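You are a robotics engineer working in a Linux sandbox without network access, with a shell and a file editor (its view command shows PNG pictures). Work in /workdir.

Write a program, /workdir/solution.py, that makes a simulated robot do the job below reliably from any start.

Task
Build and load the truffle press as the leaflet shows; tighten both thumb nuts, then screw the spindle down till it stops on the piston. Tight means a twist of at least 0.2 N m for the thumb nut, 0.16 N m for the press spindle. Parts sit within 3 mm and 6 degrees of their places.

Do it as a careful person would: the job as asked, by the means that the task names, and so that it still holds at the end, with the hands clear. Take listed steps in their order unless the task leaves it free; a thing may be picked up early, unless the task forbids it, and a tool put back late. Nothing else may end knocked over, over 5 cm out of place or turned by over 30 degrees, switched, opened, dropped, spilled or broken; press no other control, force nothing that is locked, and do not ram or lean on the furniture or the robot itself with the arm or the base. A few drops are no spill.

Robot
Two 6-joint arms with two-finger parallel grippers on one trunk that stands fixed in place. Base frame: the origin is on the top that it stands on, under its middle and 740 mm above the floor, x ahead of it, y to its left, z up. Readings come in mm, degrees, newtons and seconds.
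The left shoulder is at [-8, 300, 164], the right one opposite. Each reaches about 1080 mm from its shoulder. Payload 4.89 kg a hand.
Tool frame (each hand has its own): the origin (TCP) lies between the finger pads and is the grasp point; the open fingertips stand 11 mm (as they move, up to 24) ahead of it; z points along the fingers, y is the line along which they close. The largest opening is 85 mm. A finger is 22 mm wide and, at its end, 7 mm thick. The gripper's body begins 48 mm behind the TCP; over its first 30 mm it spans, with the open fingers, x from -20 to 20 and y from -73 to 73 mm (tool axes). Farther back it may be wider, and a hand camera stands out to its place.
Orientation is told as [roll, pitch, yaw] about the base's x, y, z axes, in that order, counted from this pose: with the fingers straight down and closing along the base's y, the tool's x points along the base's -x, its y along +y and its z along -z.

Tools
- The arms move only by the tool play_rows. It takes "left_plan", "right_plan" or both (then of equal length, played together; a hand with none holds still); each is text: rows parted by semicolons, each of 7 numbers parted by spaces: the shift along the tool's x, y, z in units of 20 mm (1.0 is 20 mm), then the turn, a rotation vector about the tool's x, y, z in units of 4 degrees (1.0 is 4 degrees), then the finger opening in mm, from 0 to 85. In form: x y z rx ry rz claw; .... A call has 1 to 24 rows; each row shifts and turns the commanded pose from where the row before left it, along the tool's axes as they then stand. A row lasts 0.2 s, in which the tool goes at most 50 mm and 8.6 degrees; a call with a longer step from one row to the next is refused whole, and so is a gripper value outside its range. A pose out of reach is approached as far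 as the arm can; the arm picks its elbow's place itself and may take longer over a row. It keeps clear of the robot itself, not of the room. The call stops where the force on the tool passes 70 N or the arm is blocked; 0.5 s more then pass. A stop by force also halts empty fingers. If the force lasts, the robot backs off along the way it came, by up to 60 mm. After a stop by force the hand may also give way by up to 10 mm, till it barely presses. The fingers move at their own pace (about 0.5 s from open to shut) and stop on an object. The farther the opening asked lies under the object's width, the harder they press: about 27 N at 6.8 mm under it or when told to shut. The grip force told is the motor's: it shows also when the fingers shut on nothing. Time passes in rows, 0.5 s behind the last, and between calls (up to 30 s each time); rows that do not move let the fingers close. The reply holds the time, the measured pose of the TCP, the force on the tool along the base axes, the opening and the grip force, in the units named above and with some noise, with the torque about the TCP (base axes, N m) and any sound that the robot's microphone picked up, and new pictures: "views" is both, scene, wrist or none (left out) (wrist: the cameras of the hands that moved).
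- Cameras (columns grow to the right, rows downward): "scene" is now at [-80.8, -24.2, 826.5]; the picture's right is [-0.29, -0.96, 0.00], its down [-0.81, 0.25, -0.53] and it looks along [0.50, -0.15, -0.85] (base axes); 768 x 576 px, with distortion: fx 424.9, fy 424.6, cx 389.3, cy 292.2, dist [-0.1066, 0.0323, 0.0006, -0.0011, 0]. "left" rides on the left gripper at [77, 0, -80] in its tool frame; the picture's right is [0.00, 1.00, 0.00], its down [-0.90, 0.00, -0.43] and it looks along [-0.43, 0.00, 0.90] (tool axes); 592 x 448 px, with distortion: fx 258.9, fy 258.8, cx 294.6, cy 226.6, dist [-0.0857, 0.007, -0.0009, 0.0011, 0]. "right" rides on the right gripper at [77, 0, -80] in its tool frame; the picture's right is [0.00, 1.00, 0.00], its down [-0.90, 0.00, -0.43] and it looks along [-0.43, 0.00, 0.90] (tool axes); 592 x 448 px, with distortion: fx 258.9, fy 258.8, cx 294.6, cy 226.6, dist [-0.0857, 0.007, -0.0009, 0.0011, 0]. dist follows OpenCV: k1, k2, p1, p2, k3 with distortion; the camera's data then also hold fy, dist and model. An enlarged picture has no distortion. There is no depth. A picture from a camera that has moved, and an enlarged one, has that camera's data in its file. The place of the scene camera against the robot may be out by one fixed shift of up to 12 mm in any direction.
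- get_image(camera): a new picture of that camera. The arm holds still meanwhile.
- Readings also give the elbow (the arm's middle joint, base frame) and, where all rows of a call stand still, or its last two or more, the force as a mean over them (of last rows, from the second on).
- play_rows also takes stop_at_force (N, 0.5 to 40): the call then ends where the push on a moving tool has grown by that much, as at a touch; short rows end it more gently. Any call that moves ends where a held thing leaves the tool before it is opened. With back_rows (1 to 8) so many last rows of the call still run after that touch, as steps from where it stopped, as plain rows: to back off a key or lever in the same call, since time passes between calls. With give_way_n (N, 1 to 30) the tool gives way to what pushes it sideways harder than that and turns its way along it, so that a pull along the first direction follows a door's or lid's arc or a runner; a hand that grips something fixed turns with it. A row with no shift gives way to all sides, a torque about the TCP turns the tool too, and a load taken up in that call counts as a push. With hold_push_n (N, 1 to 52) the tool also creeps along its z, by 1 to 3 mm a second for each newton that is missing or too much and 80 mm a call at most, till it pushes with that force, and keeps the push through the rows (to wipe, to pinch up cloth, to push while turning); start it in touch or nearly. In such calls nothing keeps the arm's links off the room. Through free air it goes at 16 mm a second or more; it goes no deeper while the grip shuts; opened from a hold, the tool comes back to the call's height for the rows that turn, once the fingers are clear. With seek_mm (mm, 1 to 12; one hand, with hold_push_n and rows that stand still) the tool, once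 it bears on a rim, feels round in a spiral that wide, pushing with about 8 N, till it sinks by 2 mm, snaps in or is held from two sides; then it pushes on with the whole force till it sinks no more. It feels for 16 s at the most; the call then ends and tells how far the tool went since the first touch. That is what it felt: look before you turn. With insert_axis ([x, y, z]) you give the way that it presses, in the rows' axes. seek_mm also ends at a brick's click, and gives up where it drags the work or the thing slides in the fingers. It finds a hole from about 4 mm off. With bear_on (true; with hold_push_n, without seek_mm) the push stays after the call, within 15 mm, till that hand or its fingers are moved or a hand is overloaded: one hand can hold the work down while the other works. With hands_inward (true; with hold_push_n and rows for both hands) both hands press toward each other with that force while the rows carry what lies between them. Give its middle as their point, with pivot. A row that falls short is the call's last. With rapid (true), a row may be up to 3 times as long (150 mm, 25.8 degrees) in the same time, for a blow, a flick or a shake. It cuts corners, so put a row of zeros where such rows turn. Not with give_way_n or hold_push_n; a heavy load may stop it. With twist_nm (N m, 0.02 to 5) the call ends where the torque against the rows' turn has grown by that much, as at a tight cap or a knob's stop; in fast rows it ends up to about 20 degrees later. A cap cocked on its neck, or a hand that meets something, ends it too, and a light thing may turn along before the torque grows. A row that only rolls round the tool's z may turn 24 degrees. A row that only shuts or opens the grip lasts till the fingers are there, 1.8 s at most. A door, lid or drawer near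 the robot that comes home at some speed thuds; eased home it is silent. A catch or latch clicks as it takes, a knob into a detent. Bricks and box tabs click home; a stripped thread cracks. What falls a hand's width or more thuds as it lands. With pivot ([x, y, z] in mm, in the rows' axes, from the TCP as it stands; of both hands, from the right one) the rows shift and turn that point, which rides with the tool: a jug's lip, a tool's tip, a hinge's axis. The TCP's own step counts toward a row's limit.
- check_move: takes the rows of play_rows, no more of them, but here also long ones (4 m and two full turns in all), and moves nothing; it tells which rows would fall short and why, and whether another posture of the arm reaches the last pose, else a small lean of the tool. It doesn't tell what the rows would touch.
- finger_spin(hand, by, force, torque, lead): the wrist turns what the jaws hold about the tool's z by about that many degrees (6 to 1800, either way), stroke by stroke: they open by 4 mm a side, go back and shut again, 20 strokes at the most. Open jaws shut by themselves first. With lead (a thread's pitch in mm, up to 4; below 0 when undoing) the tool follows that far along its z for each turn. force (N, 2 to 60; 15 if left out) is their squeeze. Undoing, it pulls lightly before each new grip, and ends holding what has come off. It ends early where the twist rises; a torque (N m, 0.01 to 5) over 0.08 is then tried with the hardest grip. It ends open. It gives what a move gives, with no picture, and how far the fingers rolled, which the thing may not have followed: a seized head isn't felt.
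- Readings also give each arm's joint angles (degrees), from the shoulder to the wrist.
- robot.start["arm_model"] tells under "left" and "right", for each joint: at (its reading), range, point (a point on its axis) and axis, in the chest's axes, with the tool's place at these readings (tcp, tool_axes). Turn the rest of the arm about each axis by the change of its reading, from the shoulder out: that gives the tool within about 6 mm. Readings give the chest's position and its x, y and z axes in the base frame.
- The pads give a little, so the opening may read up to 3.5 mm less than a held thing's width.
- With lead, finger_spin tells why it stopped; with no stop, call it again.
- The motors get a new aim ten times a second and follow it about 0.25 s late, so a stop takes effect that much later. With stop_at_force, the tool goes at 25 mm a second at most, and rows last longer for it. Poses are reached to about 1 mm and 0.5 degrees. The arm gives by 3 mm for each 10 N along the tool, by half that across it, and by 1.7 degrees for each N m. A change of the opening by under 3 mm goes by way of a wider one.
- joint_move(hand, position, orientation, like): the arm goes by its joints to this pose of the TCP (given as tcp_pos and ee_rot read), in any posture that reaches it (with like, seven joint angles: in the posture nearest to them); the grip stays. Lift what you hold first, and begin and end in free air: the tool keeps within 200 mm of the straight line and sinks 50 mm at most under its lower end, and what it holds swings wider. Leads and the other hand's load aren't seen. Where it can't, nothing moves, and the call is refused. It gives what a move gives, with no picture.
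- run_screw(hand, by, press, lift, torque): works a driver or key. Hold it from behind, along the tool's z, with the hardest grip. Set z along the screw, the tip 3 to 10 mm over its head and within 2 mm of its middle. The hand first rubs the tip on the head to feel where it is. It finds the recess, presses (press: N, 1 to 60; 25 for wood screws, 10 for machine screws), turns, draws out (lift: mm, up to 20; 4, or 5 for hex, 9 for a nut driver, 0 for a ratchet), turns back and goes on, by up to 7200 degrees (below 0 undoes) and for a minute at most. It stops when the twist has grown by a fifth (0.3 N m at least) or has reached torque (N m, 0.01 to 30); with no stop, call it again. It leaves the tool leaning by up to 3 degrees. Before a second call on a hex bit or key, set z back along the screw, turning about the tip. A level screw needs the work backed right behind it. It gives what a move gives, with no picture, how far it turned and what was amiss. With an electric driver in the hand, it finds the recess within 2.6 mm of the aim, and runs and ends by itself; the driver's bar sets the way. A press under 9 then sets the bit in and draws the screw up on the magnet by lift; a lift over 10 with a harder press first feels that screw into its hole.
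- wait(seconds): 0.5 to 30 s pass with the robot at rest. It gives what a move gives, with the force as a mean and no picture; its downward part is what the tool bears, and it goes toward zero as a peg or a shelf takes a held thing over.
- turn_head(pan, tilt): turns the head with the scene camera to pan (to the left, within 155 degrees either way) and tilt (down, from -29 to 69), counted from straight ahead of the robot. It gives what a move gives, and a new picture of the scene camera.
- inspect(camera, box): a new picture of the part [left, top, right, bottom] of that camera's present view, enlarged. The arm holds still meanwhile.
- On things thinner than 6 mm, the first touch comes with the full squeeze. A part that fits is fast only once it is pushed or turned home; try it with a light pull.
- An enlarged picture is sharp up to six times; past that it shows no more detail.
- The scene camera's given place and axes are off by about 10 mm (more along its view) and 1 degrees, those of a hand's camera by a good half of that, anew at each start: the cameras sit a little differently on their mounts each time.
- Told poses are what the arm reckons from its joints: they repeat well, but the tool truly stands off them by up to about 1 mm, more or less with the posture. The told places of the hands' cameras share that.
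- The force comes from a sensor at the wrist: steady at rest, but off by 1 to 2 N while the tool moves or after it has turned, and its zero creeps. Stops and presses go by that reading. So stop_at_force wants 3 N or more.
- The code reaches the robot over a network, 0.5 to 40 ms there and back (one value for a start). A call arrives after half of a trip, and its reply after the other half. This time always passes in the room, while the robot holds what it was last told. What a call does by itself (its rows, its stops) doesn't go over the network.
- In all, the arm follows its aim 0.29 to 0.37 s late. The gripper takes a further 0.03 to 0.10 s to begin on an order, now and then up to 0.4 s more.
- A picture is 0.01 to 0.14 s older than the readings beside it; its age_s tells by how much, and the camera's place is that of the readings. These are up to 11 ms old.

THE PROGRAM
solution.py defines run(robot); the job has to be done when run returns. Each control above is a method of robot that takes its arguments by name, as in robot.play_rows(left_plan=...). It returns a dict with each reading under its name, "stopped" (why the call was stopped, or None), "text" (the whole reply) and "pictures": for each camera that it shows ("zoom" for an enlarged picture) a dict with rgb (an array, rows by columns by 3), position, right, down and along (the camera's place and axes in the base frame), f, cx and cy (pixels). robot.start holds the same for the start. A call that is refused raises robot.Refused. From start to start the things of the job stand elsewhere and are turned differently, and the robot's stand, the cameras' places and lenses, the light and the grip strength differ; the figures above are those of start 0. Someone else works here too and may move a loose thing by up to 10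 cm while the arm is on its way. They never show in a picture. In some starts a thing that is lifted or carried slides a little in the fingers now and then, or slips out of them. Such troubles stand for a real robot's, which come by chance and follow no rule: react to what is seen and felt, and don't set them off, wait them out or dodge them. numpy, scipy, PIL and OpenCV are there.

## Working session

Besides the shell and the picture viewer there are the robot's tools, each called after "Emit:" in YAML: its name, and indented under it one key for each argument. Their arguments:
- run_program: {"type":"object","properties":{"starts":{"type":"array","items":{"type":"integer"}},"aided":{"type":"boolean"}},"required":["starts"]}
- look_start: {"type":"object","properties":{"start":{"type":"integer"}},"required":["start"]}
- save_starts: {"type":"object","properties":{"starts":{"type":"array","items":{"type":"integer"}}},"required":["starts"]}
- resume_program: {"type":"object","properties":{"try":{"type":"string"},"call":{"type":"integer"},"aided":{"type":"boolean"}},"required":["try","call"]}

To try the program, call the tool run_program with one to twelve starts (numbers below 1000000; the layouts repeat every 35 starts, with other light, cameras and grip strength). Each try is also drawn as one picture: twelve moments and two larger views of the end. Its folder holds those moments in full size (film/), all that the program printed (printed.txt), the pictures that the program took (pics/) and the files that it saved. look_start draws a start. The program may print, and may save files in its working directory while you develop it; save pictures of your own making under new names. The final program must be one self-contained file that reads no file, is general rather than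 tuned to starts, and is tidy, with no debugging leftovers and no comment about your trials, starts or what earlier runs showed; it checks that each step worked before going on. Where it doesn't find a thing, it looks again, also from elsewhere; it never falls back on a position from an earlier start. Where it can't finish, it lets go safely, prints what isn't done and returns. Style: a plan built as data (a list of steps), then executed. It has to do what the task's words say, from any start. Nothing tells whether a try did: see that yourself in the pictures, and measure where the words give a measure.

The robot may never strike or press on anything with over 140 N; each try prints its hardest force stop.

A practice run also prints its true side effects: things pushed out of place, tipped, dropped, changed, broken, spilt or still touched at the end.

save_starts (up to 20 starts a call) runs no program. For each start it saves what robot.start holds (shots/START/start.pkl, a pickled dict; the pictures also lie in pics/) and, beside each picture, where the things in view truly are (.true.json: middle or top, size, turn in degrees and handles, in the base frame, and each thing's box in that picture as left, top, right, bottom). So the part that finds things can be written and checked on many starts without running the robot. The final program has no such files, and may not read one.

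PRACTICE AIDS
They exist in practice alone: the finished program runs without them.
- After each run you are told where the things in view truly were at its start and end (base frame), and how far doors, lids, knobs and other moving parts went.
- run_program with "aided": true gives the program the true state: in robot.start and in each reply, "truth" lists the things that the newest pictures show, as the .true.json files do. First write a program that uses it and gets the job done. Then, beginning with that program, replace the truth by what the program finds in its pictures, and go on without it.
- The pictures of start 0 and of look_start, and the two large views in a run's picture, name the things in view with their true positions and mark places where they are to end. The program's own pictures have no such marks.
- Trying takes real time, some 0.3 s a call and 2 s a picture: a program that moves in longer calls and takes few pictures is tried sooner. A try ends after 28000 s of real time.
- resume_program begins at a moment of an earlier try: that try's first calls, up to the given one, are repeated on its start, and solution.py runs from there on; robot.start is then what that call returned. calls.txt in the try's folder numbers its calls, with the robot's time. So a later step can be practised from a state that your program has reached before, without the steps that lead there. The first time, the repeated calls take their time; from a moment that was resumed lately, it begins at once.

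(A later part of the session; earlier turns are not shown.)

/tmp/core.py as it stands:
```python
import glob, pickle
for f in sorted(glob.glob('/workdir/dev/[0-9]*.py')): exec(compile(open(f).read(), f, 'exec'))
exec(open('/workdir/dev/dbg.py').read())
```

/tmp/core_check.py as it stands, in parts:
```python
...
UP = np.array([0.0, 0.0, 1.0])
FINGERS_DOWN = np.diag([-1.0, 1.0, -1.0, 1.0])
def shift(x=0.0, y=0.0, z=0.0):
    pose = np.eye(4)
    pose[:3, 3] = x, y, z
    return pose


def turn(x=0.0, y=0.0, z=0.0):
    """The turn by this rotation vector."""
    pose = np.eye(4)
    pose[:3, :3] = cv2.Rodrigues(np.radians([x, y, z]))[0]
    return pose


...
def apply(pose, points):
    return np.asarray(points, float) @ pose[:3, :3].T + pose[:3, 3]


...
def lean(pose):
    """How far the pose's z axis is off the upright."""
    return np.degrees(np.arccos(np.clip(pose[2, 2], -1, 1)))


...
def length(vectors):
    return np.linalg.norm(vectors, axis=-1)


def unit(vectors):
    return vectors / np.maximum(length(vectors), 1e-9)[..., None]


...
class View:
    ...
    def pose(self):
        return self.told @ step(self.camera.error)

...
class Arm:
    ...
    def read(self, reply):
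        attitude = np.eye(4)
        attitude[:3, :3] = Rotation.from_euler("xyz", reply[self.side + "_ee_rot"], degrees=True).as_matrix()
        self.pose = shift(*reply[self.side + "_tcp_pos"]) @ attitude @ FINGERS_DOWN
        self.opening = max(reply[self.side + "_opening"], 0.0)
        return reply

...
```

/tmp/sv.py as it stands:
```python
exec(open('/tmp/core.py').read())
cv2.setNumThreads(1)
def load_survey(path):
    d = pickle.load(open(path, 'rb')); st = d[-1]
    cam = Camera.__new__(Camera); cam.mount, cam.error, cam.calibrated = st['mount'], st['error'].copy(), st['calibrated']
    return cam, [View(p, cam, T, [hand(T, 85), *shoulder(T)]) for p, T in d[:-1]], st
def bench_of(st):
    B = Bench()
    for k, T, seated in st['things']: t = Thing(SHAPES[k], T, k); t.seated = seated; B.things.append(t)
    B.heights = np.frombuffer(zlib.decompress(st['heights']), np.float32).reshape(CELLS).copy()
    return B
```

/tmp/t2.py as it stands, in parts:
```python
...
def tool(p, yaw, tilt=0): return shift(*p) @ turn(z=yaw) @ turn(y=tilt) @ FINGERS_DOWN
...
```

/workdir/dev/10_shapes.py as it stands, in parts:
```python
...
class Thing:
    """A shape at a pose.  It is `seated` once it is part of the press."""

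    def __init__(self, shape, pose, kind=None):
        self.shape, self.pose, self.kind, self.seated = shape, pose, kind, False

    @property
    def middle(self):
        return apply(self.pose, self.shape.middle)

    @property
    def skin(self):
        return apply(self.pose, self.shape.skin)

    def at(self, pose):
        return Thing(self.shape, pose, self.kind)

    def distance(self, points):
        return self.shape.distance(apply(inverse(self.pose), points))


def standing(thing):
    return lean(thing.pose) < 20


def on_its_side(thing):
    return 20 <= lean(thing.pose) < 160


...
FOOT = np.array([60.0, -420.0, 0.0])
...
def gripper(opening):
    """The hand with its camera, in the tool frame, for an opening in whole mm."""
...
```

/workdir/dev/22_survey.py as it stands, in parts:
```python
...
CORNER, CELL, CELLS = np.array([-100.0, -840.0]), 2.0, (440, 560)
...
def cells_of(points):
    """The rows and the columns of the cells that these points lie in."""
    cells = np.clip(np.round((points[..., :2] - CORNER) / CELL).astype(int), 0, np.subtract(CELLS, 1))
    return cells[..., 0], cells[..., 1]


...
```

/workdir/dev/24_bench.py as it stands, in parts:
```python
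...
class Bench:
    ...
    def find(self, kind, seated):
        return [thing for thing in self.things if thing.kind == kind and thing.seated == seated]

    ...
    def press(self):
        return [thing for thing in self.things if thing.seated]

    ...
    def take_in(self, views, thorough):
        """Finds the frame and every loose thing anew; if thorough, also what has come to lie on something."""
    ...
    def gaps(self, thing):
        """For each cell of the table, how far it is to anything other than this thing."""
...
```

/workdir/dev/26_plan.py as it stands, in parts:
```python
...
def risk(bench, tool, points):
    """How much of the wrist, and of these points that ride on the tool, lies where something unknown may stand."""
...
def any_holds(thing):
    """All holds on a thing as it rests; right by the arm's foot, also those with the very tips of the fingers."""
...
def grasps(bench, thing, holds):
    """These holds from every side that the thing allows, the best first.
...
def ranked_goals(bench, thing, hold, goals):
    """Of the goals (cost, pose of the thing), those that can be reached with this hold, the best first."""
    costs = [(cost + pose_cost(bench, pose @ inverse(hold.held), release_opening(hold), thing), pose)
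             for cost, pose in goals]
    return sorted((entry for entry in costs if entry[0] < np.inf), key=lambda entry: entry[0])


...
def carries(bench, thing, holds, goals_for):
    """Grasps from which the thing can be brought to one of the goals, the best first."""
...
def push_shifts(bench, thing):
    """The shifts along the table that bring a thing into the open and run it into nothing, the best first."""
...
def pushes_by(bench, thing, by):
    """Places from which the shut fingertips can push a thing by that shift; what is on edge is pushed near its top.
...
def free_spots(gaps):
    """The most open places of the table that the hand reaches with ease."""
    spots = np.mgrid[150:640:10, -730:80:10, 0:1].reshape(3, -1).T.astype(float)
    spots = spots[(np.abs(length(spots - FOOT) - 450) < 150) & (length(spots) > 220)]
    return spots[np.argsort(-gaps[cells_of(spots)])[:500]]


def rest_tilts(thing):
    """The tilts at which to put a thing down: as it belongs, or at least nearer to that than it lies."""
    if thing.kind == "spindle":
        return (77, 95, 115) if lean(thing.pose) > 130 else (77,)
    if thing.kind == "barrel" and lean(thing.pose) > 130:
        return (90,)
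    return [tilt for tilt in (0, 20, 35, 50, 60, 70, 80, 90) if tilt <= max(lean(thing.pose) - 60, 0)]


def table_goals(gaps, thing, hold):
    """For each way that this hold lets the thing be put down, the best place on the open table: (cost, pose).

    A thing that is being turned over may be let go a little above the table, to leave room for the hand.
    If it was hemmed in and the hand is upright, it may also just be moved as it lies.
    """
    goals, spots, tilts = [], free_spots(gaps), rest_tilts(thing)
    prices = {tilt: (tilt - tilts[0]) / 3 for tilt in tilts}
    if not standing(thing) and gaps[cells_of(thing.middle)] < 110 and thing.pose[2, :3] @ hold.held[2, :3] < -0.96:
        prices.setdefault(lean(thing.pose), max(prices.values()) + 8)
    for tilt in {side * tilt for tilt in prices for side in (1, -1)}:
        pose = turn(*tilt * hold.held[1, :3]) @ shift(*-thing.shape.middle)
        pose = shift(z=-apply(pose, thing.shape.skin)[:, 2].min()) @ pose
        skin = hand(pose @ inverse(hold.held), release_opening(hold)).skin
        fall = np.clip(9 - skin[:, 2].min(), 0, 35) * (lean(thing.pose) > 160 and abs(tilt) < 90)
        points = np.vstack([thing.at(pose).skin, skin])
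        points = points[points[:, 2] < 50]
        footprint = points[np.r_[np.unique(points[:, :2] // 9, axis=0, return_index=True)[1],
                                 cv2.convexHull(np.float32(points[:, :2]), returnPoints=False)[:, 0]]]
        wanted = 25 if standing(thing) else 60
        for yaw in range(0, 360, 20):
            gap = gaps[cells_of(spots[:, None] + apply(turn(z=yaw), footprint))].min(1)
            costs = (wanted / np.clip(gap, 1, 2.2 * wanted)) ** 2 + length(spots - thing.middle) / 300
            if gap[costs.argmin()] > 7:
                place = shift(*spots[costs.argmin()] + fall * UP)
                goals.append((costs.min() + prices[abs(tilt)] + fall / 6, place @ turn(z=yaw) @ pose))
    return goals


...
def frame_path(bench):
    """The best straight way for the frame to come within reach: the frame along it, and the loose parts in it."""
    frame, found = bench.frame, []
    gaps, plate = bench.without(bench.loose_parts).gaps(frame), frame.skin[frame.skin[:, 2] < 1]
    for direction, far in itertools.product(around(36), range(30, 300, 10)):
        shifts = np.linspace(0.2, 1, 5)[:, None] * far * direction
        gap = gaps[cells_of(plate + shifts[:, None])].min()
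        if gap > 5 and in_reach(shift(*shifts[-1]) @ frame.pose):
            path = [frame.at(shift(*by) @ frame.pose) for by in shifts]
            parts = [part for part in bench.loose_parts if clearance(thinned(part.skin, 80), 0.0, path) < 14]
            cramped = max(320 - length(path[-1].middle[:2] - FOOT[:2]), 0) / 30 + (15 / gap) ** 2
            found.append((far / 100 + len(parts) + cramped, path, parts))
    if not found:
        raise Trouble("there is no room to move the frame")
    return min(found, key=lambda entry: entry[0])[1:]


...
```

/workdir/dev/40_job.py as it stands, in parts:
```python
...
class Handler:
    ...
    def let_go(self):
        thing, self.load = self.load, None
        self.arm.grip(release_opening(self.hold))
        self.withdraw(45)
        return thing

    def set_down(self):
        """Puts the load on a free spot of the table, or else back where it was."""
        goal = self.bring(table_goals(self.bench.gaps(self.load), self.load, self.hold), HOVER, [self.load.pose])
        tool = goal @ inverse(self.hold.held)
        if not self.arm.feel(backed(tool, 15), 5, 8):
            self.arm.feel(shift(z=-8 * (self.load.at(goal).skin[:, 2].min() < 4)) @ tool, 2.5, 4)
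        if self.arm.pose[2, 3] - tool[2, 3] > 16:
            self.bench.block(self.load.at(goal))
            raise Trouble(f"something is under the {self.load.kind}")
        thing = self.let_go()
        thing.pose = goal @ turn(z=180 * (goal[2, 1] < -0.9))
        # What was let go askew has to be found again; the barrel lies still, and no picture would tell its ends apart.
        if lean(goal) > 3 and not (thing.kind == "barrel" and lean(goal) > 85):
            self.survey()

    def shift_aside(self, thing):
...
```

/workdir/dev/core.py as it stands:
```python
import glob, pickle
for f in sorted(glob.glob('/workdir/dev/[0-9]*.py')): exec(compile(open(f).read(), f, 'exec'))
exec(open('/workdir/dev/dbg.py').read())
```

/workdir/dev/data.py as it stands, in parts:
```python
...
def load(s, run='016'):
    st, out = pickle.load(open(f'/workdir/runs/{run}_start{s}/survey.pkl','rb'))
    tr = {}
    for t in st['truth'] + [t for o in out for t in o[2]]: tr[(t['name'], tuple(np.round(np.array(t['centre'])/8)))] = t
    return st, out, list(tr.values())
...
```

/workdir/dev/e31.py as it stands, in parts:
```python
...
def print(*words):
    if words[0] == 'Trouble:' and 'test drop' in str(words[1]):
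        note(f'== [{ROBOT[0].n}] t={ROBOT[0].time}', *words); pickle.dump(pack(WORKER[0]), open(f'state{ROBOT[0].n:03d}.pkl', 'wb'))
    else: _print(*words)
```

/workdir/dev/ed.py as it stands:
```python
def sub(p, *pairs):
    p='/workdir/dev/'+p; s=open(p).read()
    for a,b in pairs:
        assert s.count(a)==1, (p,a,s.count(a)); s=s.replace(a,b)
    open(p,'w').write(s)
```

View /tmp/a.png

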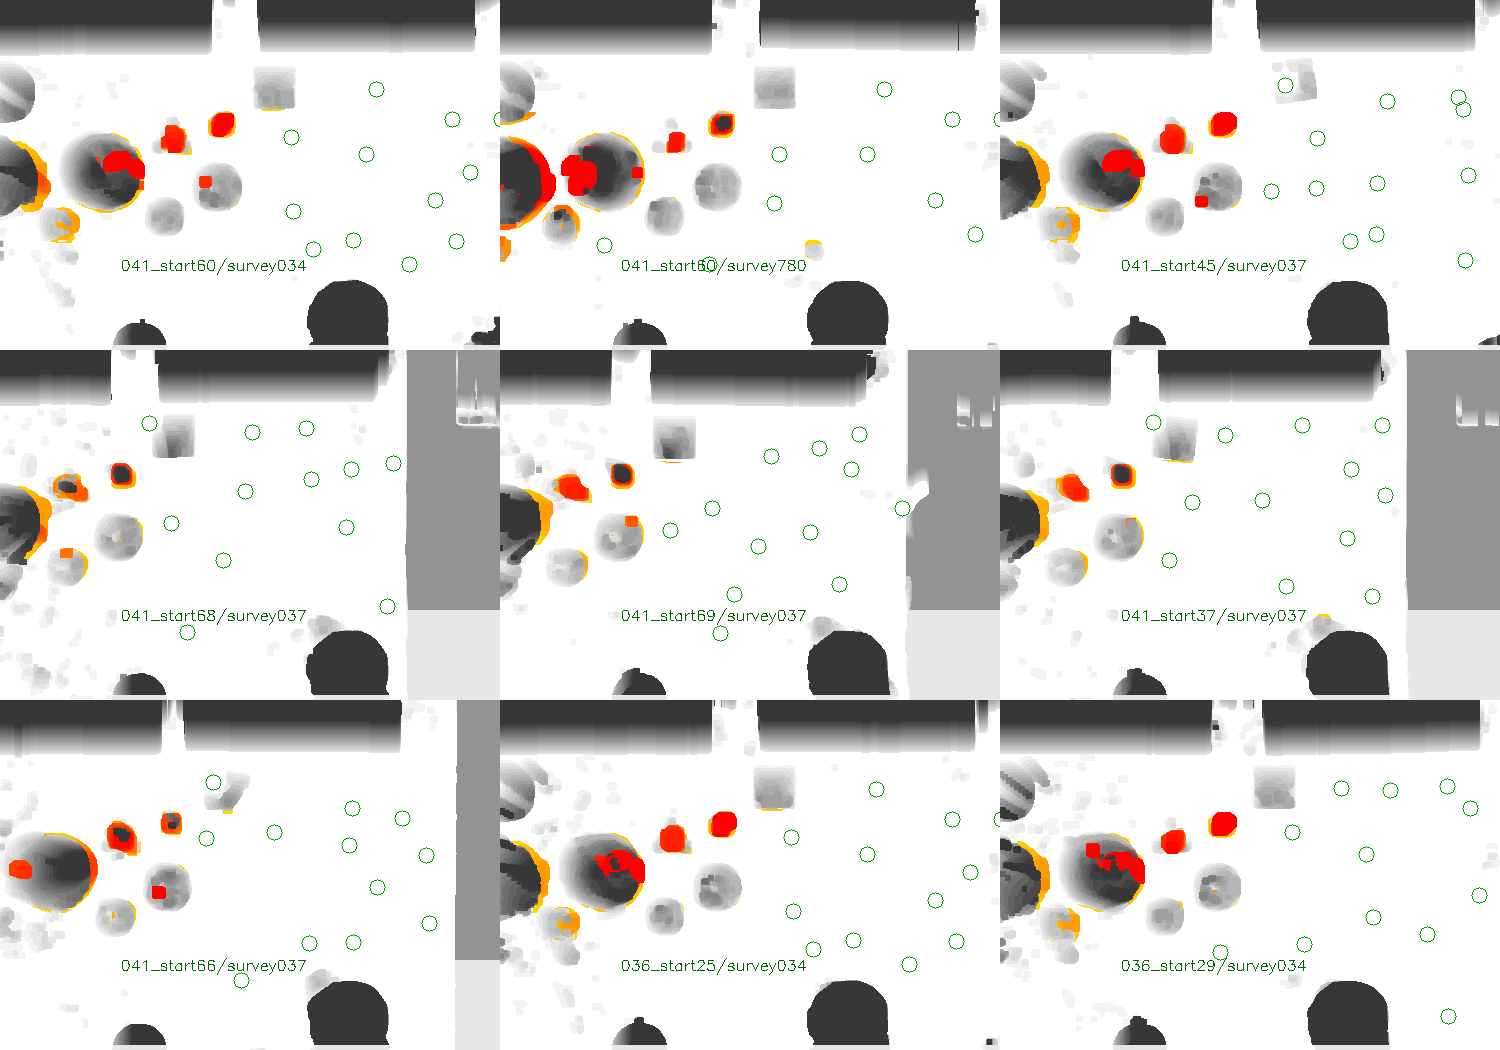

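```bash
cd /workdir; cat > /tmp/u5.py <<'E'
exec(open('/tmp/sv.py').read())
import sys
st = pickle.load(open(sys.argv[1],'rb')); st = st[-1] if isinstance(st, list) else st
B = bench_of(st); th = B.find(sys.argv[2], False)[0]
print(six(th.pose), th.middle, lean(th.pose), 'gap', B.gaps(th)[cells_of(th.middle)])
t0=time.time(); H = any_holds(th); G = grasps(B, th, H); gaps = B.gaps(th); print(len(H), len(G))
for g in G[:int(sys.argv[3])]:
    tg = table_goals(gaps, th, g.hold); R = ranked_goals(B, th, g.hold, tg)
    print(f'{g.cost:.1f} hold {g.hold.cost:.1f} slant {lean(g.tool@FINGERS_DOWN):.0f}', six(g.tool), 'goals', len(tg), len(R), [(round(c,1), round(lean(p)), np.round(p[:2,3]).tolist()) for c,p in R[:2]])
print(time.time()-t0)
E
python3 /tmp/u5.py runs/041_start45/state1133.pkl roll 14 | cut -c1-230; grep -E "Trouble|LYING|RECOV|DROPPED|PUSH" runs/041_start37/log.txt | cut -c1-130 | sed -n '1,60p'
```

```text
[ 194.93 -126.56   20.08   90.87   -0.    -59.83] [ 169.95 -141.28   19.64] 90.86737247180368 gap 88.39381
74 35
1.4 hold 1.0 slant 1 [ 169.73 -141.21   29.64 -180.      0.87 -149.83] goals 73 20 [(np.float64(16.2), 91, [195.0, -125.0]), (np.float64(16.2), 20, [500.0, -90.0])]
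1.8 hold 1.7 slant 9 [ 171.24 -140.34   29.51 -180.     -9.13 -149.83] goals 70 16 [(np.float64(16.0), 91, [195.0, -125.0]), (np.float64(16.5), 91, [189.0, -118.0])]
2.6 hold 2.5 slant 19 [ 167.23 -142.67   29.16 -180.    -19.13 -149.83] goals 36 0 []
2.9 hold 1.0 slant 1 [ 169.73 -141.21   29.64  180.     -0.87   30.17] goals 73 17 [(np.float64(16.0), 91, [145.0, -155.0]), (np.float64(16.2), 91, [151.0, -162.0])]
3.4 hold 3.3 slant 29 [ 170.21 -140.93   28.57 -180.    -29.13 -149.83] goals 37 0 []
4.2 hold 1.7 slant 9 [ 171.24 -140.34   29.51  180.      9.13   30.17] goals 70 15 [(np.float64(16.5), 91, [180.0, -113.0]), (np.float64(16.6), 91, [199.0, -135.0])]
8.1 hold 8.0 slant 20 [ 167.29 -137.1    32.79 -160.      0.87 -149.83] goals 38 3 [(np.float64(16.2), 20, [500.0, -100.0]), (np.float64(23.8), 20, [473.0, -71.0])]
8.1 hold 8.0 slant 20 [ 167.29 -137.1    32.79  160.     -0.87   30.17] goals 38 0 []
9.0 hold 9.0 slant 22 [ 176.43 -143.42   34.19  159.77   -8.53 -146.39] goals 34 0 []
9.0 hold 9.0 slant 22 [ 171.13 -134.3    34.19 -159.77   -8.53 -153.27] goals 34 0 []
9.0 hold 9.0 slant 22 [ 171.13 -134.3    34.19  159.77    8.53   26.73] goals 34 0 []
9.3 hold 9.0 slant 23 [ 162.92 -139.08   34.05  159.66  -10.26   33.63] goals 37 0 []
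9.3 hold 9.0 slant 23 [ 162.92 -139.08   34.05 -159.66   10.26 -146.37] goals 40 3 [(np.float64(13.1), 20, [483.0, -71.0]), (np.float64(14.1), 20, [477.0, -38.0])]
10.1 hold 10.0 slant 27 [ 168.53 -148.47   35.14  158.94  -17.89 -142.77] goals 34 0 []
17.038111209869385
   DROPPED crossbar 9 [ 356.85 -374.05  232.3 ]
== [50] t=94.8 Trouble: test drop of crossbar
   LYING roll [554. -28.  30.] 7 err [ 0.54  2.3  -1.66] true tilt 12 yaw 50.0
   RECOVERED crossbar
   DROPPED barrel 5 [ 528.04 -172.54  250.85]
== [116] t=203.5 Trouble: test drop of barrel
   LYING roll [554. -28.  31.] 7 err [ 0.58  2.23 -1.1 ] true tilt 12 yaw 50.0
   LYING barrel [ 545. -175.   26.] 90 err [0.2  0.21 0.93] true tilt 90 yaw -92.0
== [213] t=415.6 Trouble: the barrel can't be gripped as it must be
   LYING roll [553. -28.  31.] 8 err [-0.12  2.07 -1.29] true tilt 12 yaw 50.0
   LYING barrel [ 531. -227.   26.] 89 err [-0.39  0.75  0.63] true tilt 90 yaw 80.0
== [326] t=651.9 Trouble: the barrel can't be gripped as it must be
   LYING roll [553. -27.  30.] 6 err [ 0.08  2.62 -1.92] true tilt 12 yaw 50.0
   LYING barrel [ 530. -232.   25.] 90 err [0.12 0.93 0.39] true tilt 90 yaw 80.0
   PUSH? barrel [ 530. -232.   25.] 90
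   PUSHED False
   LYING roll [553. -28.  30.] 7 err [ 0.41  2.31 -1.66] true tilt 12 yaw 50.0
== [481] t=983.2 Trouble: the barrel can't be gripped as it must be
   LYING roll [553. -28.  30.] 7 err [ 0.08  2.18 -1.66] true tilt 12 yaw 50.0
   RECOVERED barrel
   DROPPED holder 7 [ 393.35 -105.58  229.18]
== [564] t=1117.2 Trouble: test drop of holder
   LYING roll [554. -28.  30.] 7 err [ 0.65  2.33 -1.69] true tilt 12 yaw 50.0
   RECOVERED holder
   DROPPED piston 11 [ 490.66 -286.8   244.44]
== [630] t=1224.1 Trouble: test drop of piston
   LYING roll [554. -28.  31.] 7 err [ 0.51  2.19 -1.47] true tilt 12 yaw 50.0
   RECOVERED piston
   DROPPED cup 6 [ 242.5  -274.12   99.96]
== [698] t=1340.9 Trouble: test drop of cup
   LYING roll [553. -28.  31.] 7 err [ 0.48  2.27 -1.01] true tilt 12 yaw 50.0
   RECOVERED cup
   DROPPED crossbar 6 [ 250.23 -180.09  232.3 ]
== [781] t=1479.9 Trouble: test drop of crossbar
   LYING roll [553. -27.  30.] 7 err [ 0.37  2.53 -1.55] true tilt 12 yaw 50.0
   LYING roll [554. -28.  31.] 7 err [ 0.54  2.06 -0.93] true tilt 12 yaw 50.0
   RECOVERED crossbar
   DROPPED nut 11 [ 425.38 -444.18  233.99]
== [902] t=1711.3 Trouble: test drop of nut
   LYING roll [554. -28.  30.] 7 err [ 0.91  1.91 -1.54] true tilt 12 yaw 50.0
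   LYING nut [278. -79.  16.] 86 err [-94.33 362.25   7.68] true tilt 180 yaw 75.0
   RECOVERED nut
   DROPPED barrel 5 [ 359.04 -399.13  250.85]
== [983] t=1841.4 Trouble: test drop of barrel
   LYING roll [554. -28.  31.] 7 err [ 0.53  2.23 -1.33] true tilt 12 yaw 50.0
   LYING nut [278. -78.  16.] 89 err [-95.17 362.72   7.84] true tilt 180 yaw 75.0
   RECOVERED barrel
   DROPPED roll 11 [ 505.91 -131.97  276.16]
== [1047] t=1945.0 Trouble: test drop of roll
   LYING roll [471. -15.  19.] 88 err [-0.28 -0.62 -0.35] true tilt 90 yaw 74.0
   LYING roll [ 530. -189.   18.] 91 err [-0.19  1.15 -1.18] true tilt 90 yaw 119.0
   LYING roll [ 529. -190.   19.] 91 err [-0.89  1.02 -0.29] true tilt 90 yaw 120.0
   LYING roll [ 530. -192.   19.] 87 err [-0.18  0.05 -0.18] true tilt 90 yaw 120.0
   LYING roll [ 520. -181.   19.] 90 err [-0.95  0.45  0.26] true tilt 90 yaw 140.0
== [1289] t=2425.1 Trouble: the roll can't be gripped as it must be
   LYING roll [ 520. -181.   19.] 90 err [-0.59  0.31 -0.39] true tilt 90 yaw 140.0
   PUSH? roll [ 520. -181.   19.] 90
   PUSHED False
   RECOVERED roll
```

```bash
cd /workdir; cat > /tmp/p2.py <<'E'
exec(open('/workdir/dev/ed.py').read())
sub('26_plan.py', ('''    """The most open places of the table that the hand reaches with ease."""
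    spots = np.mgrid[150:640:10, -730:80:10, 0:1].reshape(3, -1).T.astype(float)
    spots = spots[(np.abs(length(spots - FOOT) - 450) < 150) & (length(spots) > 220)]
    return spots[np.argsort(-gaps[cells_of(spots)])[:500]]
''', '''    """The most open places of the table that the hand reaches with ease."""
    spots = np.mgrid[150:640:10, -730:80:10, 0:1].reshape(3, -1).T.astype(float)
    spots = spots[(np.abs(length(spots - FOOT) - 450) < 150) & (length(spots) > 220)]
    return spots[np.argsort(-gaps[cells_of(spots)])[:500]]


def well_apart(spots, costs, count):
    """The numbers of the cheapest spots, no two of them close together."""
    costs, chosen = costs.copy(), []
    while len(chosen) < count and costs.min() < np.inf:
        chosen.append(costs.argmin())
        costs[length(spots - spots[chosen[-1]]) < 60] = np.inf
    return chosen
'''), ('''For each way that this hold lets the thing be put down, the best place on the open table: (cost, pose).''', '''For each way that this hold lets the thing be put down, the best places on the open table: (cost, pose).'''),
('''    If it was hemmed in and the hand is upright, it may also just be moved as it lies.
''', '''    With an upright hand it may also just be moved as it lies, which is of use only if it has more room there.
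'''), ('''    if not standing(thing) and gaps[cells_of(thing.middle)] < 110 and thing.pose[2, :3] @ hold.held[2, :3] < -0.96:
        prices.setdefault(lean(thing.pose), max(prices.values()) + 8)
''', '''    if not standing(thing) and thing.pose[2, :3] @ hold.held[2, :3] < -0.96:
        no_gain = gaps[cells_of(spots)] < gaps[cells_of(thing.middle)] + 20
        prices.setdefault(lean(thing.pose), max(prices.values()) + 8 + 50 * no_gain + 50 * (length(spots - thing.middle) < 70))
'''), ('''            costs = (wanted / np.clip(gap, 1, 2.2 * wanted)) ** 2 + length(spots - thing.middle) / 300
            if gap[costs.argmin()] > 7:
                place = shift(*spots[costs.argmin()] + fall * UP)
                goals.append((costs.min() + prices[abs(tilt)] + fall / 6, place @ turn(z=yaw) @ pose))
''', '''            costs = (wanted / np.clip(gap, 1, 2.2 * wanted)) ** 2 + length(spots - thing.middle) / 300 + prices[abs(tilt)]
            for i in well_apart(spots, np.where(gap > 7, costs, np.inf), 1 if standing(thing) else 4):
                goals.append((costs[i] + fall / 6, shift(*spots[i] + fall * UP) @ turn(z=yaw) @ pose))
'''))
E
python3 /tmp/p2.py; python3 /tmp/u5.py runs/041_start45/state1133.pkl roll 35 | sed 's/np.float64//g' | cut -c1-200
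```

```text
[ 194.93 -126.56   20.08   90.87   -0.    -59.83] [ 169.95 -141.28   19.64] 90.86737247180368 gap 88.39381
74 35
1.4 hold 1.0 slant 1 [ 169.73 -141.21   29.64 -180.      0.87 -149.83] goals 207 74 [((16.2), 20, [500.0, -90.0]), ((26.7), 20, [483.0, -91.0])]
1.8 hold 1.7 slant 9 [ 171.24 -140.34   29.51 -180.     -9.13 -149.83] goals 178 68 [((67.0), 91, [471.0, -25.0]), ((67.0), 91, [529.0, -35.0])]
2.6 hold 2.5 slant 19 [ 167.23 -142.67   29.16 -180.    -19.13 -149.83] goals 68 0 []
2.9 hold 1.0 slant 1 [ 169.73 -141.21   29.64  180.     -0.87   30.17] goals 205 68 [((67.0), 91, [471.0, -25.0]), ((67.0), 91, [529.0, -35.0])]
3.4 hold 3.3 slant 29 [ 170.21 -140.93   28.57 -180.    -29.13 -149.83] goals 71 0 []
4.2 hold 1.7 slant 9 [ 171.24 -140.34   29.51  180.      9.13   30.17] goals 183 68 [((67.0), 91, [529.0, -35.0]), ((67.0), 91, [529.0, -35.0])]
8.1 hold 8.0 slant 20 [ 167.29 -137.1    32.79 -160.      0.87 -149.83] goals 81 5 [((16.2), 20, [500.0, -100.0]), ((23.8), 20, [473.0, -71.0])]
8.1 hold 8.0 slant 20 [ 167.29 -137.1    32.79  160.     -0.87   30.17] goals 81 0 []
9.0 hold 9.0 slant 22 [ 176.43 -143.42   34.19  159.77   -8.53 -146.39] goals 61 0 []
9.0 hold 9.0 slant 22 [ 171.13 -134.3    34.19 -159.77   -8.53 -153.27] goals 62 0 []
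9.0 hold 9.0 slant 22 [ 171.13 -134.3    34.19  159.77    8.53   26.73] goals 62 0 []
9.3 hold 9.0 slant 23 [ 162.92 -139.08   34.05  159.66  -10.26   33.63] goals 88 0 []
9.3 hold 9.0 slant 23 [ 162.92 -139.08   34.05 -159.66   10.26 -146.37] goals 96 12 [((13.1), 20, [483.0, -71.0]), ((13.6), 20, [484.0, -39.0])]
10.1 hold 10.0 slant 27 [ 168.53 -148.47   35.14  158.94  -17.89 -142.77] goals 62 0 []
10.1 hold 10.0 slant 27 [ 162.83 -138.67   35.14 -158.94  -17.89 -156.89] goals 63 0 []
10.9 hold 9.0 slant 22 [ 176.43 -143.42   34.19 -159.77    8.53   33.61] goals 61 0 []
11.2 hold 10.0 slant 27 [ 168.53 -148.47   35.14 -158.94   17.89   37.23] goals 62 0 []
11.3 hold 10.0 slant 29 [ 170.8  -134.04   35.28  158.71  -19.61   37.31] goals 96 17 [((14.1), 20, [483.0, -71.0]), ((14.1), 20, [484.0, -39.0])]
11.3 hold 10.0 slant 29 [ 170.8  -134.04   35.28 -158.71   19.61 -142.69] goals 107 17 [((12.3), 20, [476.0, -82.0]), ((12.4), 20, [477.0, -28.0])]
11.4 hold 11.3 slant 35 [ 174.98 -144.83   35.52  157.39  -27.17 -138.75] goals 71 0 []
11.4 hold 11.3 slant 35 [ 169.18 -134.86   35.52 -157.39  -27.17 -160.91] goals 70 0 []
12.4 hold 11.3 slant 35 [ 174.98 -144.83   35.52 -157.39   27.17   41.25] goals 71 0 []
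12.6 hold 12.4 slant 43 [ 168.81 -148.34   35.23  154.88  -36.32 -133.99] goals 76 0 []
12.9 hold 10.0 slant 27 [ 162.83 -138.67   35.14  158.94   17.89   23.11] goals 63 0 []
14.4 hold 11.3 slant 36 [ 164.34 -137.68   35.43 -157.01   28.87 -138.57] goals 138 48 [((7.5), 0, [460.0, 0.0]), ((8.9), 0, [500.0, -110.0])]
14.4 hold 11.3 slant 36 [ 164.34 -137.68   35.43  157.01  -28.87   41.43] goals 123 36 [((11.0), 20, [483.0, -61.0]), ((11.7), 20, [177.0, -148.0])]
16.4 hold 12.4 slant 43 [ 168.81 -148.34   35.23 -154.88   36.32   46.01] goals 78 0 []
17.6 hold 12.4 slant 43 [ 163.08 -138.49   35.23 -154.88  -36.32 -165.66] goals 75 0 []
20.5 hold 12.4 slant 43 [ 163.08 -138.49   35.23 -154.88  -36.32 -165.66] goals 75 0 []
22.4 hold 11.3 slant 35 [ 169.18 -134.86   35.52  157.39   27.17   19.09] goals 71 0 []
25.4 hold 11.3 slant 35 [ 169.18 -134.86   35.52  157.39   27.17   19.09] goals 71 0 []
29.3 hold 12.4 slant 43 [ 163.08 -138.49   35.23  154.88   36.32   14.34] goals 77 0 []
32.2 hold 12.4 slant 43 [ 163.08 -138.49   35.23  154.88   36.32   14.34] goals 77 0 []
61.4 hold 4.1 slant 39 [ 177.75 -136.55   27.68 -180.    -39.13 -149.83] goals 80 0 []
64.4 hold 4.1 slant 39 [ 177.75 -136.55   27.68 -180.    -39.13 -149.83] goals 80 0 []
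31.069164991378784
```

```bash
cd /workdir; cat > /tmp/p3.py <<'E'
exec(open('/workdir/dev/ed.py').read())
sub('26_plan.py', ('''    """The tilts at which to put a thing down: as it belongs, or at least nearer to that than it lies."""
''', '''    """The tilts at which to put a thing down: as it belongs, or at least nearer to that than it lies.

    The roll's ends are alike, and those of a lying barrel can't be told apart, so these may be stood on either.
    """
    if thing.kind in ("roll", "barrel") and on_its_side(thing) and not thing.laid_down:
        return 0, 20, 160, 180
'''), ('''    prices = {tilt: (tilt - tilts[0]) / 3 for tilt in tilts}''', '''    prices = {tilt: min(tilt - tilts[0], 180 - tilt) / 3 for tilt in tilts}'''))
sub('10_shapes.py', ('''    """A shape at a pose.  It is `seated` once it is part of the press."""

    def __init__(self, shape, pose, kind=None):
        self.shape, self.pose, self.kind, self.seated = shape, pose, kind, False
''', '''    """A shape at a pose.  It is `seated` once it is part of the press, and `laid_down` halfway through a turning over."""

    def __init__(self, shape, pose, kind=None):
        self.shape, self.pose, self.kind = shape, pose, kind
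        self.seated = self.laid_down = False
'''))
sub('40_job.py', ('''        thing = self.let_go()
        thing.pose = goal @ turn(z=180 * (goal[2, 1] < -0.9))
        # What was let go askew has to be found again; the barrel lies still, and no picture would tell its ends apart.
        if lean(goal) > 3 and not (thing.kind == "barrel" and lean(goal) > 85):
''', '''        thing = self.let_go()
        thing.laid_down |= lean(thing.pose) > 130
        thing.pose = goal @ turn(z=180 * (goal[2, 1] < -0.9))
        # What was let go askew has to be found again; the barrel lies still, and no picture would tell its ends apart.
        if lean(goal) > 3 and not (thing.kind == "barrel" and abs(lean(goal) - 90) < 5):
'''))
E
python3 /tmp/p3.py; cat > /tmp/u6.py <<'E'
exec(open('/tmp/sv.py').read())
import sys
from multiprocessing import Pool
def one(arg):
    path, kind = arg.split(':')
    cam, views, st = load_survey(path); B = bench_of(st); B.foreign = np.frombuffer(zlib.decompress(st['foreign']), bool).reshape(CELLS).copy()
    B.take_in(views, len(views) > 11); out = [arg]
    if not B.find(kind, False): return arg + ' not found'
    th = B.find(kind, False)[0]; gaps = B.gaps(th); t0 = time.time()
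    C = carries(B, th, any_holds(th), lambda hold: table_goals(gaps, th, hold))
    out.append(f'  at {np.round(th.middle)} lean {lean(th.pose):.0f} gap {gaps[cells_of(th.middle)]:.0f}: {len(C)} carries {time.time()-t0:.0f}s')
    for g in C[:3]:
        R = ranked_goals(B, th, g.hold, table_goals(gaps, th, g.hold)); c, p = R[0]; tool = p @ inverse(g.hold.held)
        out.append(f'  {g.cost:.1f} slant {lean(g.tool@FINGERS_DOWN):.0f} risk {risk(B, g.tool, gripper(round(g.opening)).skin):.1f} -> {c:.1f} tilt {lean(p):.0f} at {np.round(apply(p, th.shape.middle))} slant {lean(tool@FINGERS_DOWN):.0f} risk {risk(B, tool, gripper(60).skin):.1f} n {len(R)}')
    return '\n'.join(out)
with Pool(2) as p:
    for r in p.imap(one, sys.argv[1:]): print(r, flush=True)
E
time python3 /tmp/u6.py runs/041_start45/survey{856,1052}.pkl:roll runs/041_start37/survey{152,267}.pkl:barrel runs/041_start37/survey{1083,1137,1289}.pkl:roll runs/041_start60/survey{151,933,1053}.pkl:barrel
```

```text
runs/041_start45/survey856.pkl:roll
  at [ 510. -113.   19.] lean 90 gap 50: 23 carries 27s
  3.4 slant 30 risk 0.0 -> 12.9 tilt 160 at [ 170. -140.   33.] slant 40 risk 0.0 n 20
  11.4 slant 35 risk 0.0 -> 13.4 tilt 160 at [ 170. -140.   33.] slant 40 risk 0.0 n 21
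  6.8 slant 20 risk 2.1 -> 21.9 tilt 160 at [ 170. -140.   33.] slant 50 risk 0.0 n 11
runs/041_start45/survey1052.pkl:roll
  at [ 170. -140.   20.] lean 90 gap 84: 31 carries 37s
  2.6 slant 20 risk 0.0 -> 16.5 tilt 160 at [480. -70.  33.] slant 50 risk 0.0 n 13
  4.7 slant 10 risk 0.3 -> 16.5 tilt 160 at [480. -70.  33.] slant 60 risk 0.0 n 60
  14.1 slant 36 risk 0.0 -> 9.2 tilt 0 at [ 230. -170.   29.] slant 60 risk 0.0 n 37
runs/041_start37/survey152.pkl:barrel
  at [ 545. -175.   26.] lean 90 gap 58: 31 carries 25s
  12.9 slant 28 risk 1.6 -> 11.6 tilt 160 at [ 530. -230.   46.] slant 50 risk 0.0 n 29
  15.0 slant 28 risk 2.9 -> 11.6 tilt 160 at [ 530. -230.   46.] slant 50 risk 0.0 n 30
  9.3 slant 10 risk 3.9 -> 17.4 tilt 160 at [ 360. -370.   46.] slant 60 risk 0.0 n 55
runs/041_start37/survey267.pkl:barrel
  at [ 531. -227.   26.] lean 89 gap 73: 23 carries 23s
  9.5 slant 27 risk 0.0 -> 11.5 tilt 20 at [ 530. -230.   46.] slant 50 risk 0.0 n 25
  4.1 slant 9 risk 1.0 -> 17.2 tilt 20 at [ 360. -370.   46.] slant 60 risk 0.0 n 72
  10.4 slant 27 risk 0.0 -> 11.5 tilt 20 at [ 530. -230.   46.] slant 50 risk 0.0 n 24
runs/041_start37/survey1083.pkl:roll
  at [471. -15.  19.] lean 88 gap 30: 31 carries 21s
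  17.0 slant 12 risk 11.5 -> 22.1 tilt 88 at [ 520. -200.   20.] slant 12 risk 0.0 n 42
  17.0 slant 12 risk 11.5 -> 22.1 tilt 88 at [ 520. -200.   20.] slant 12 risk 0.0 n 40
  17.3 slant 2 risk 12.7 -> 22.1 tilt 88 at [ 530. -190.   20.] slant 2 risk 0.0 n 44
runs/041_start37/survey1137.pkl:roll
  at [ 530. -189.   18.] lean 91 gap 65: 25 carries 30s
  3.4 slant 31 risk 0.0 -> 23.8 tilt 20 at [ 170. -140.   33.] slant 40 risk 0.0 n 6
  17.6 slant 31 risk 9.3 -> 23.8 tilt 20 at [ 170. -140.   33.] slant 40 risk 0.0 n 17
  17.0 slant 37 risk 2.9 -> 25.2 tilt 20 at [ 520. -190.   33.] slant 40 risk 0.0 n 10
runs/041_start37/survey1289.pkl:roll
  at [ 520. -181.   19.] lean 90 gap 54: 31 carries 37s
  8.6 slant 40 risk 2.2 -> 11.0 tilt 160 at [ 530. -210.   33.] slant 30 risk 0.0 n 48
  10.6 slant 40 risk 3.5 -> 9.6 tilt 160 at [ 530. -190.   33.] slant 30 risk 0.0 n 53
  13.0 slant 40 risk 3.1 -> 9.6 tilt 160 at [ 530. -190.   33.] slant 30 risk 0.0 n 53
runs/041_start60/survey151.pkl:barrel
  at [ 463. -403.   25.] lean 90 gap 24: 25 carries 33s
  10.7 slant 35 risk 0.0 -> 2.0 tilt 180 at [ 380. -270.   40.] slant 60 risk 0.0 n 79
  11.8 slant 44 risk 0.0 -> 1.7 tilt 180 at [ 390. -290.   40.] slant 50 risk 0.0 n 130
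  11.8 slant 44 risk 0.0 -> 2.8 tilt 180 at [ 170. -140.   40.] slant 50 risk 0.0 n 115
runs/041_start60/survey933.pkl:barrel
  at [ 320. -322.   24.] lean 90 gap 52: 22 carries 27s
  3.6 slant 30 risk 0.0 -> 3.2 tilt 0 at [ 170. -140.   40.] slant 60 risk 0.0 n 59
  3.6 slant 30 risk 0.0 -> 7.3 tilt 0 at [520. -90.  40.] slant 60 risk 0.0 n 59
  10.9 slant 35 risk 0.0 -> 3.5 tilt 0 at [ 520. -370.   40.] slant 60 risk 0.0 n 59
runs/041_start60/survey1053.pkl:barrel
  at [ 168. -141.   24.] lean 90 gap 84: 29 carries 35s
  3.5 slant 30 risk 0.0 -> 2.9 tilt 180 at [ 170. -140.   40.] slant 60 risk 0.0 n 86
  10.5 slant 36 risk 0.0 -> 2.9 tilt 180 at [ 170. -140.   40.] slant 60 risk 0.0 n 91
  10.5 slant 36 risk 0.0 -> 2.9 tilt 180 at [ 170. -140.   40.] slant 60 risk 0.0 n 86
real	4m49.248s
user	9m2.095s
sys	0m1.817s
```

```bash
cd /workdir; cat > /tmp/u7.py <<'E'
exec(open('/tmp/sv.py').read())
import sys
B = bench_of(pickle.load(open(sys.argv[1],'rb'))); th = B.find(sys.argv[2], False)[0]
print([(t.kind, np.round(t.middle).tolist()) for t in B.things if length(t.middle-th.middle)<170])
print(six(th.pose), len(any_holds(th)), push_shifts(B, th))
gaps = B.gaps(th)
for d in unit(np.outer((-1, 1), th.pose[:3, 2] * [1, 1, 0])):
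    gap = gaps[cells_of(th.skin + np.linspace(0, 50, 7)[:, None, None] * d)]; print(d, (gap==0).mean(1), len(pushes_by(B, th, 50*d)), len(pushes_by(B, th, 20*d)))
E
python3 /tmp/u7.py runs/041_start68/state211.pkl crossbar; grep -E "DROPPED|TRUTH|Trouble|FAILED|LYING|PUSH|RECOVERED" runs/041_start69/log.txt | cut -c1-120 | head -40;  grep -E "DROPPED|TRUTH|Trouble|FAILED|LYING|PUSH|RECOVERED" runs/041_start66/log.txt | cut -c1-120 | head -24
```

```text
[('holder', [133.0, -96.0, 9.0]), ('cup', [352.0, -64.0, 13.0]), ('die', [279.0, -167.0, 8.0]), ('crossbar', [264.0, -105.0, 16.0])]
[ 267.26 -111.13   15.8    89.57   -0.   -151.2 ] 210 []
[ 0.48 -0.88 -0.  ] [0.   0.   0.   0.   0.1  0.18 0.31] 170 192
[-0.48  0.88  0.  ] [0.   0.   0.   0.   0.   0.   0.06] 161 174
   DROPPED crossbar 6 [ 352.05 -485.63  122.  ]
   TRUTH press crossbar [374.0, -511.0, 7.0] 146.0 0
== [50] t=95.6 Trouble: test drop of crossbar
   RECOVERED crossbar
   TRUTH press crossbar [220.0, -70.0, 7.0] 140.0 0
   DROPPED barrel 5 [ 531.44 -438.9   250.85]
   TRUTH press barrel [532.0, -439.0, 40.0] 164.0 0
== [133] t=240.1 Trouble: test drop of barrel
   RECOVERED barrel
   TRUTH press barrel [540.0, -471.0, 40.0] 173.0 0
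   DROPPED holder 9 [ 393.02 -155.24  229.18]
   TRUTH die holder [393.0, -163.0, 9.0] -164.0 0
== [198] t=346.1 Trouble: test drop of holder
   RECOVERED holder
   TRUTH die holder [380.0, -140.0, 9.0] -180.0 0
   DROPPED piston 12 [ 418.77 -143.36  244.44]
   TRUTH press piston [376.0, -144.0, 16.0] 129.0 0
== [264] t=453.6 Trouble: test drop of piston
== [316] t=550.4 Trouble: the piston is not to be seen
== [366] t=651.3 Trouble: the piston is not to be seen
   LYING piston [ 378. -145.   23.] 135 err [ 2.26 -1.19  7.31] true tilt 0 yaw 129.0
== [423] t=791.8 Trouble: the piston is not where it should be
== [476] t=869.1 Trouble: the piston is not to be seen
== [526] t=969.0 Trouble: the piston is not to be seen
== [526] t=969.0 FAILED piston on the roll the piston is not to be seen
   TRUTH press piston [376.0, -144.0, 16.0] 129.0 0
   DROPPED cup 8 [ 351.61 -270.34  159.39]
   TRUTH catch cup [389.0, -299.0, 24.0] 110.0 25
== [541] t=1020.4 Trouble: test drop of cup
   LYING cup [ 386. -299.   28.] 171 err [-3.18  0.27  4.23] true tilt 25 yaw 110.0
   LYING cup [ 386. -299.   27.] 173 err [-2.56 -0.08  3.17] true tilt 25 yaw 110.0
   LYING piston [ 376. -144.   23.] 5 err [-0.28  0.05  7.31] true tilt 0 yaw 129.0
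   LYING cup [237. 108.  13.] 180 err [-3.49 -3.05 -7.  ] true tilt 16 yaw -119.0
   RECOVERED cup
   TRUTH catch cup [211.0, 70.0, 13.0] -130.0 0
   DROPPED crossbar 11 [283.54 -89.78 232.3 ]
   TRUTH press crossbar [396.0, -20.0, 7.0] 130.0 180
== [832] t=1719.0 Trouble: test drop of crossbar
   LYING crossbar [278. -48.  16.] 86 err [-1.    0.12  1.02] true tilt 90 yaw 155.0
   PUSH? crossbar [278. -48.  16.] 86
== [47] t=92.9 Trouble: the fingers missed the crossbar
   DROPPED crossbar 13 [ 301.32 -243.03  182.46]
   TRUTH press crossbar [318.0, -293.0, 7.0] -111.0 0
== [99] t=187.9 Trouble: test drop of crossbar
   RECOVERED crossbar
   TRUTH press crossbar [291.0, -220.0, 7.0] -162.0 0
   DROPPED barrel 6 [ 421.2  -134.04  285.35]
   TRUTH press barrel [665.0, -55.0, 25.0] 96.0 90
== [181] t=330.2 Trouble: test drop of barrel
== [233] t=425.7 Trouble: the barrel is not to be seen
== [285] t=531.0 Trouble: the barrel is not to be seen
== [335] t=631.3 Trouble: the barrel is not to be seen
== [387] t=735.5 Trouble: the barrel is not to be seen
== [439] t=840.1 Trouble: the barrel is not to be seen
== [439] t=840.1 FAILED barrel on the die the barrel is not to be seen
   TRUTH press barrel [665.0, -55.0, 25.0] 96.0 90
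   DROPPED holder 6 [ 145.14 -198.03   98.52]
   TRUTH die holder [132.0, -202.0, 9.0] -96.0 0
== [454] t=898.0 Trouble: test drop of holder
   RECOVERED holder
   TRUTH die holder [179.0, -131.0, 9.0] -159.0 0
   DROPPED piston 11 [ 441.55 -431.6   244.44]
   TRUTH press piston [434.0, -470.0, 12.0] 130.0 0
== [552] t=1099.3 Trouble: test drop of piston
```

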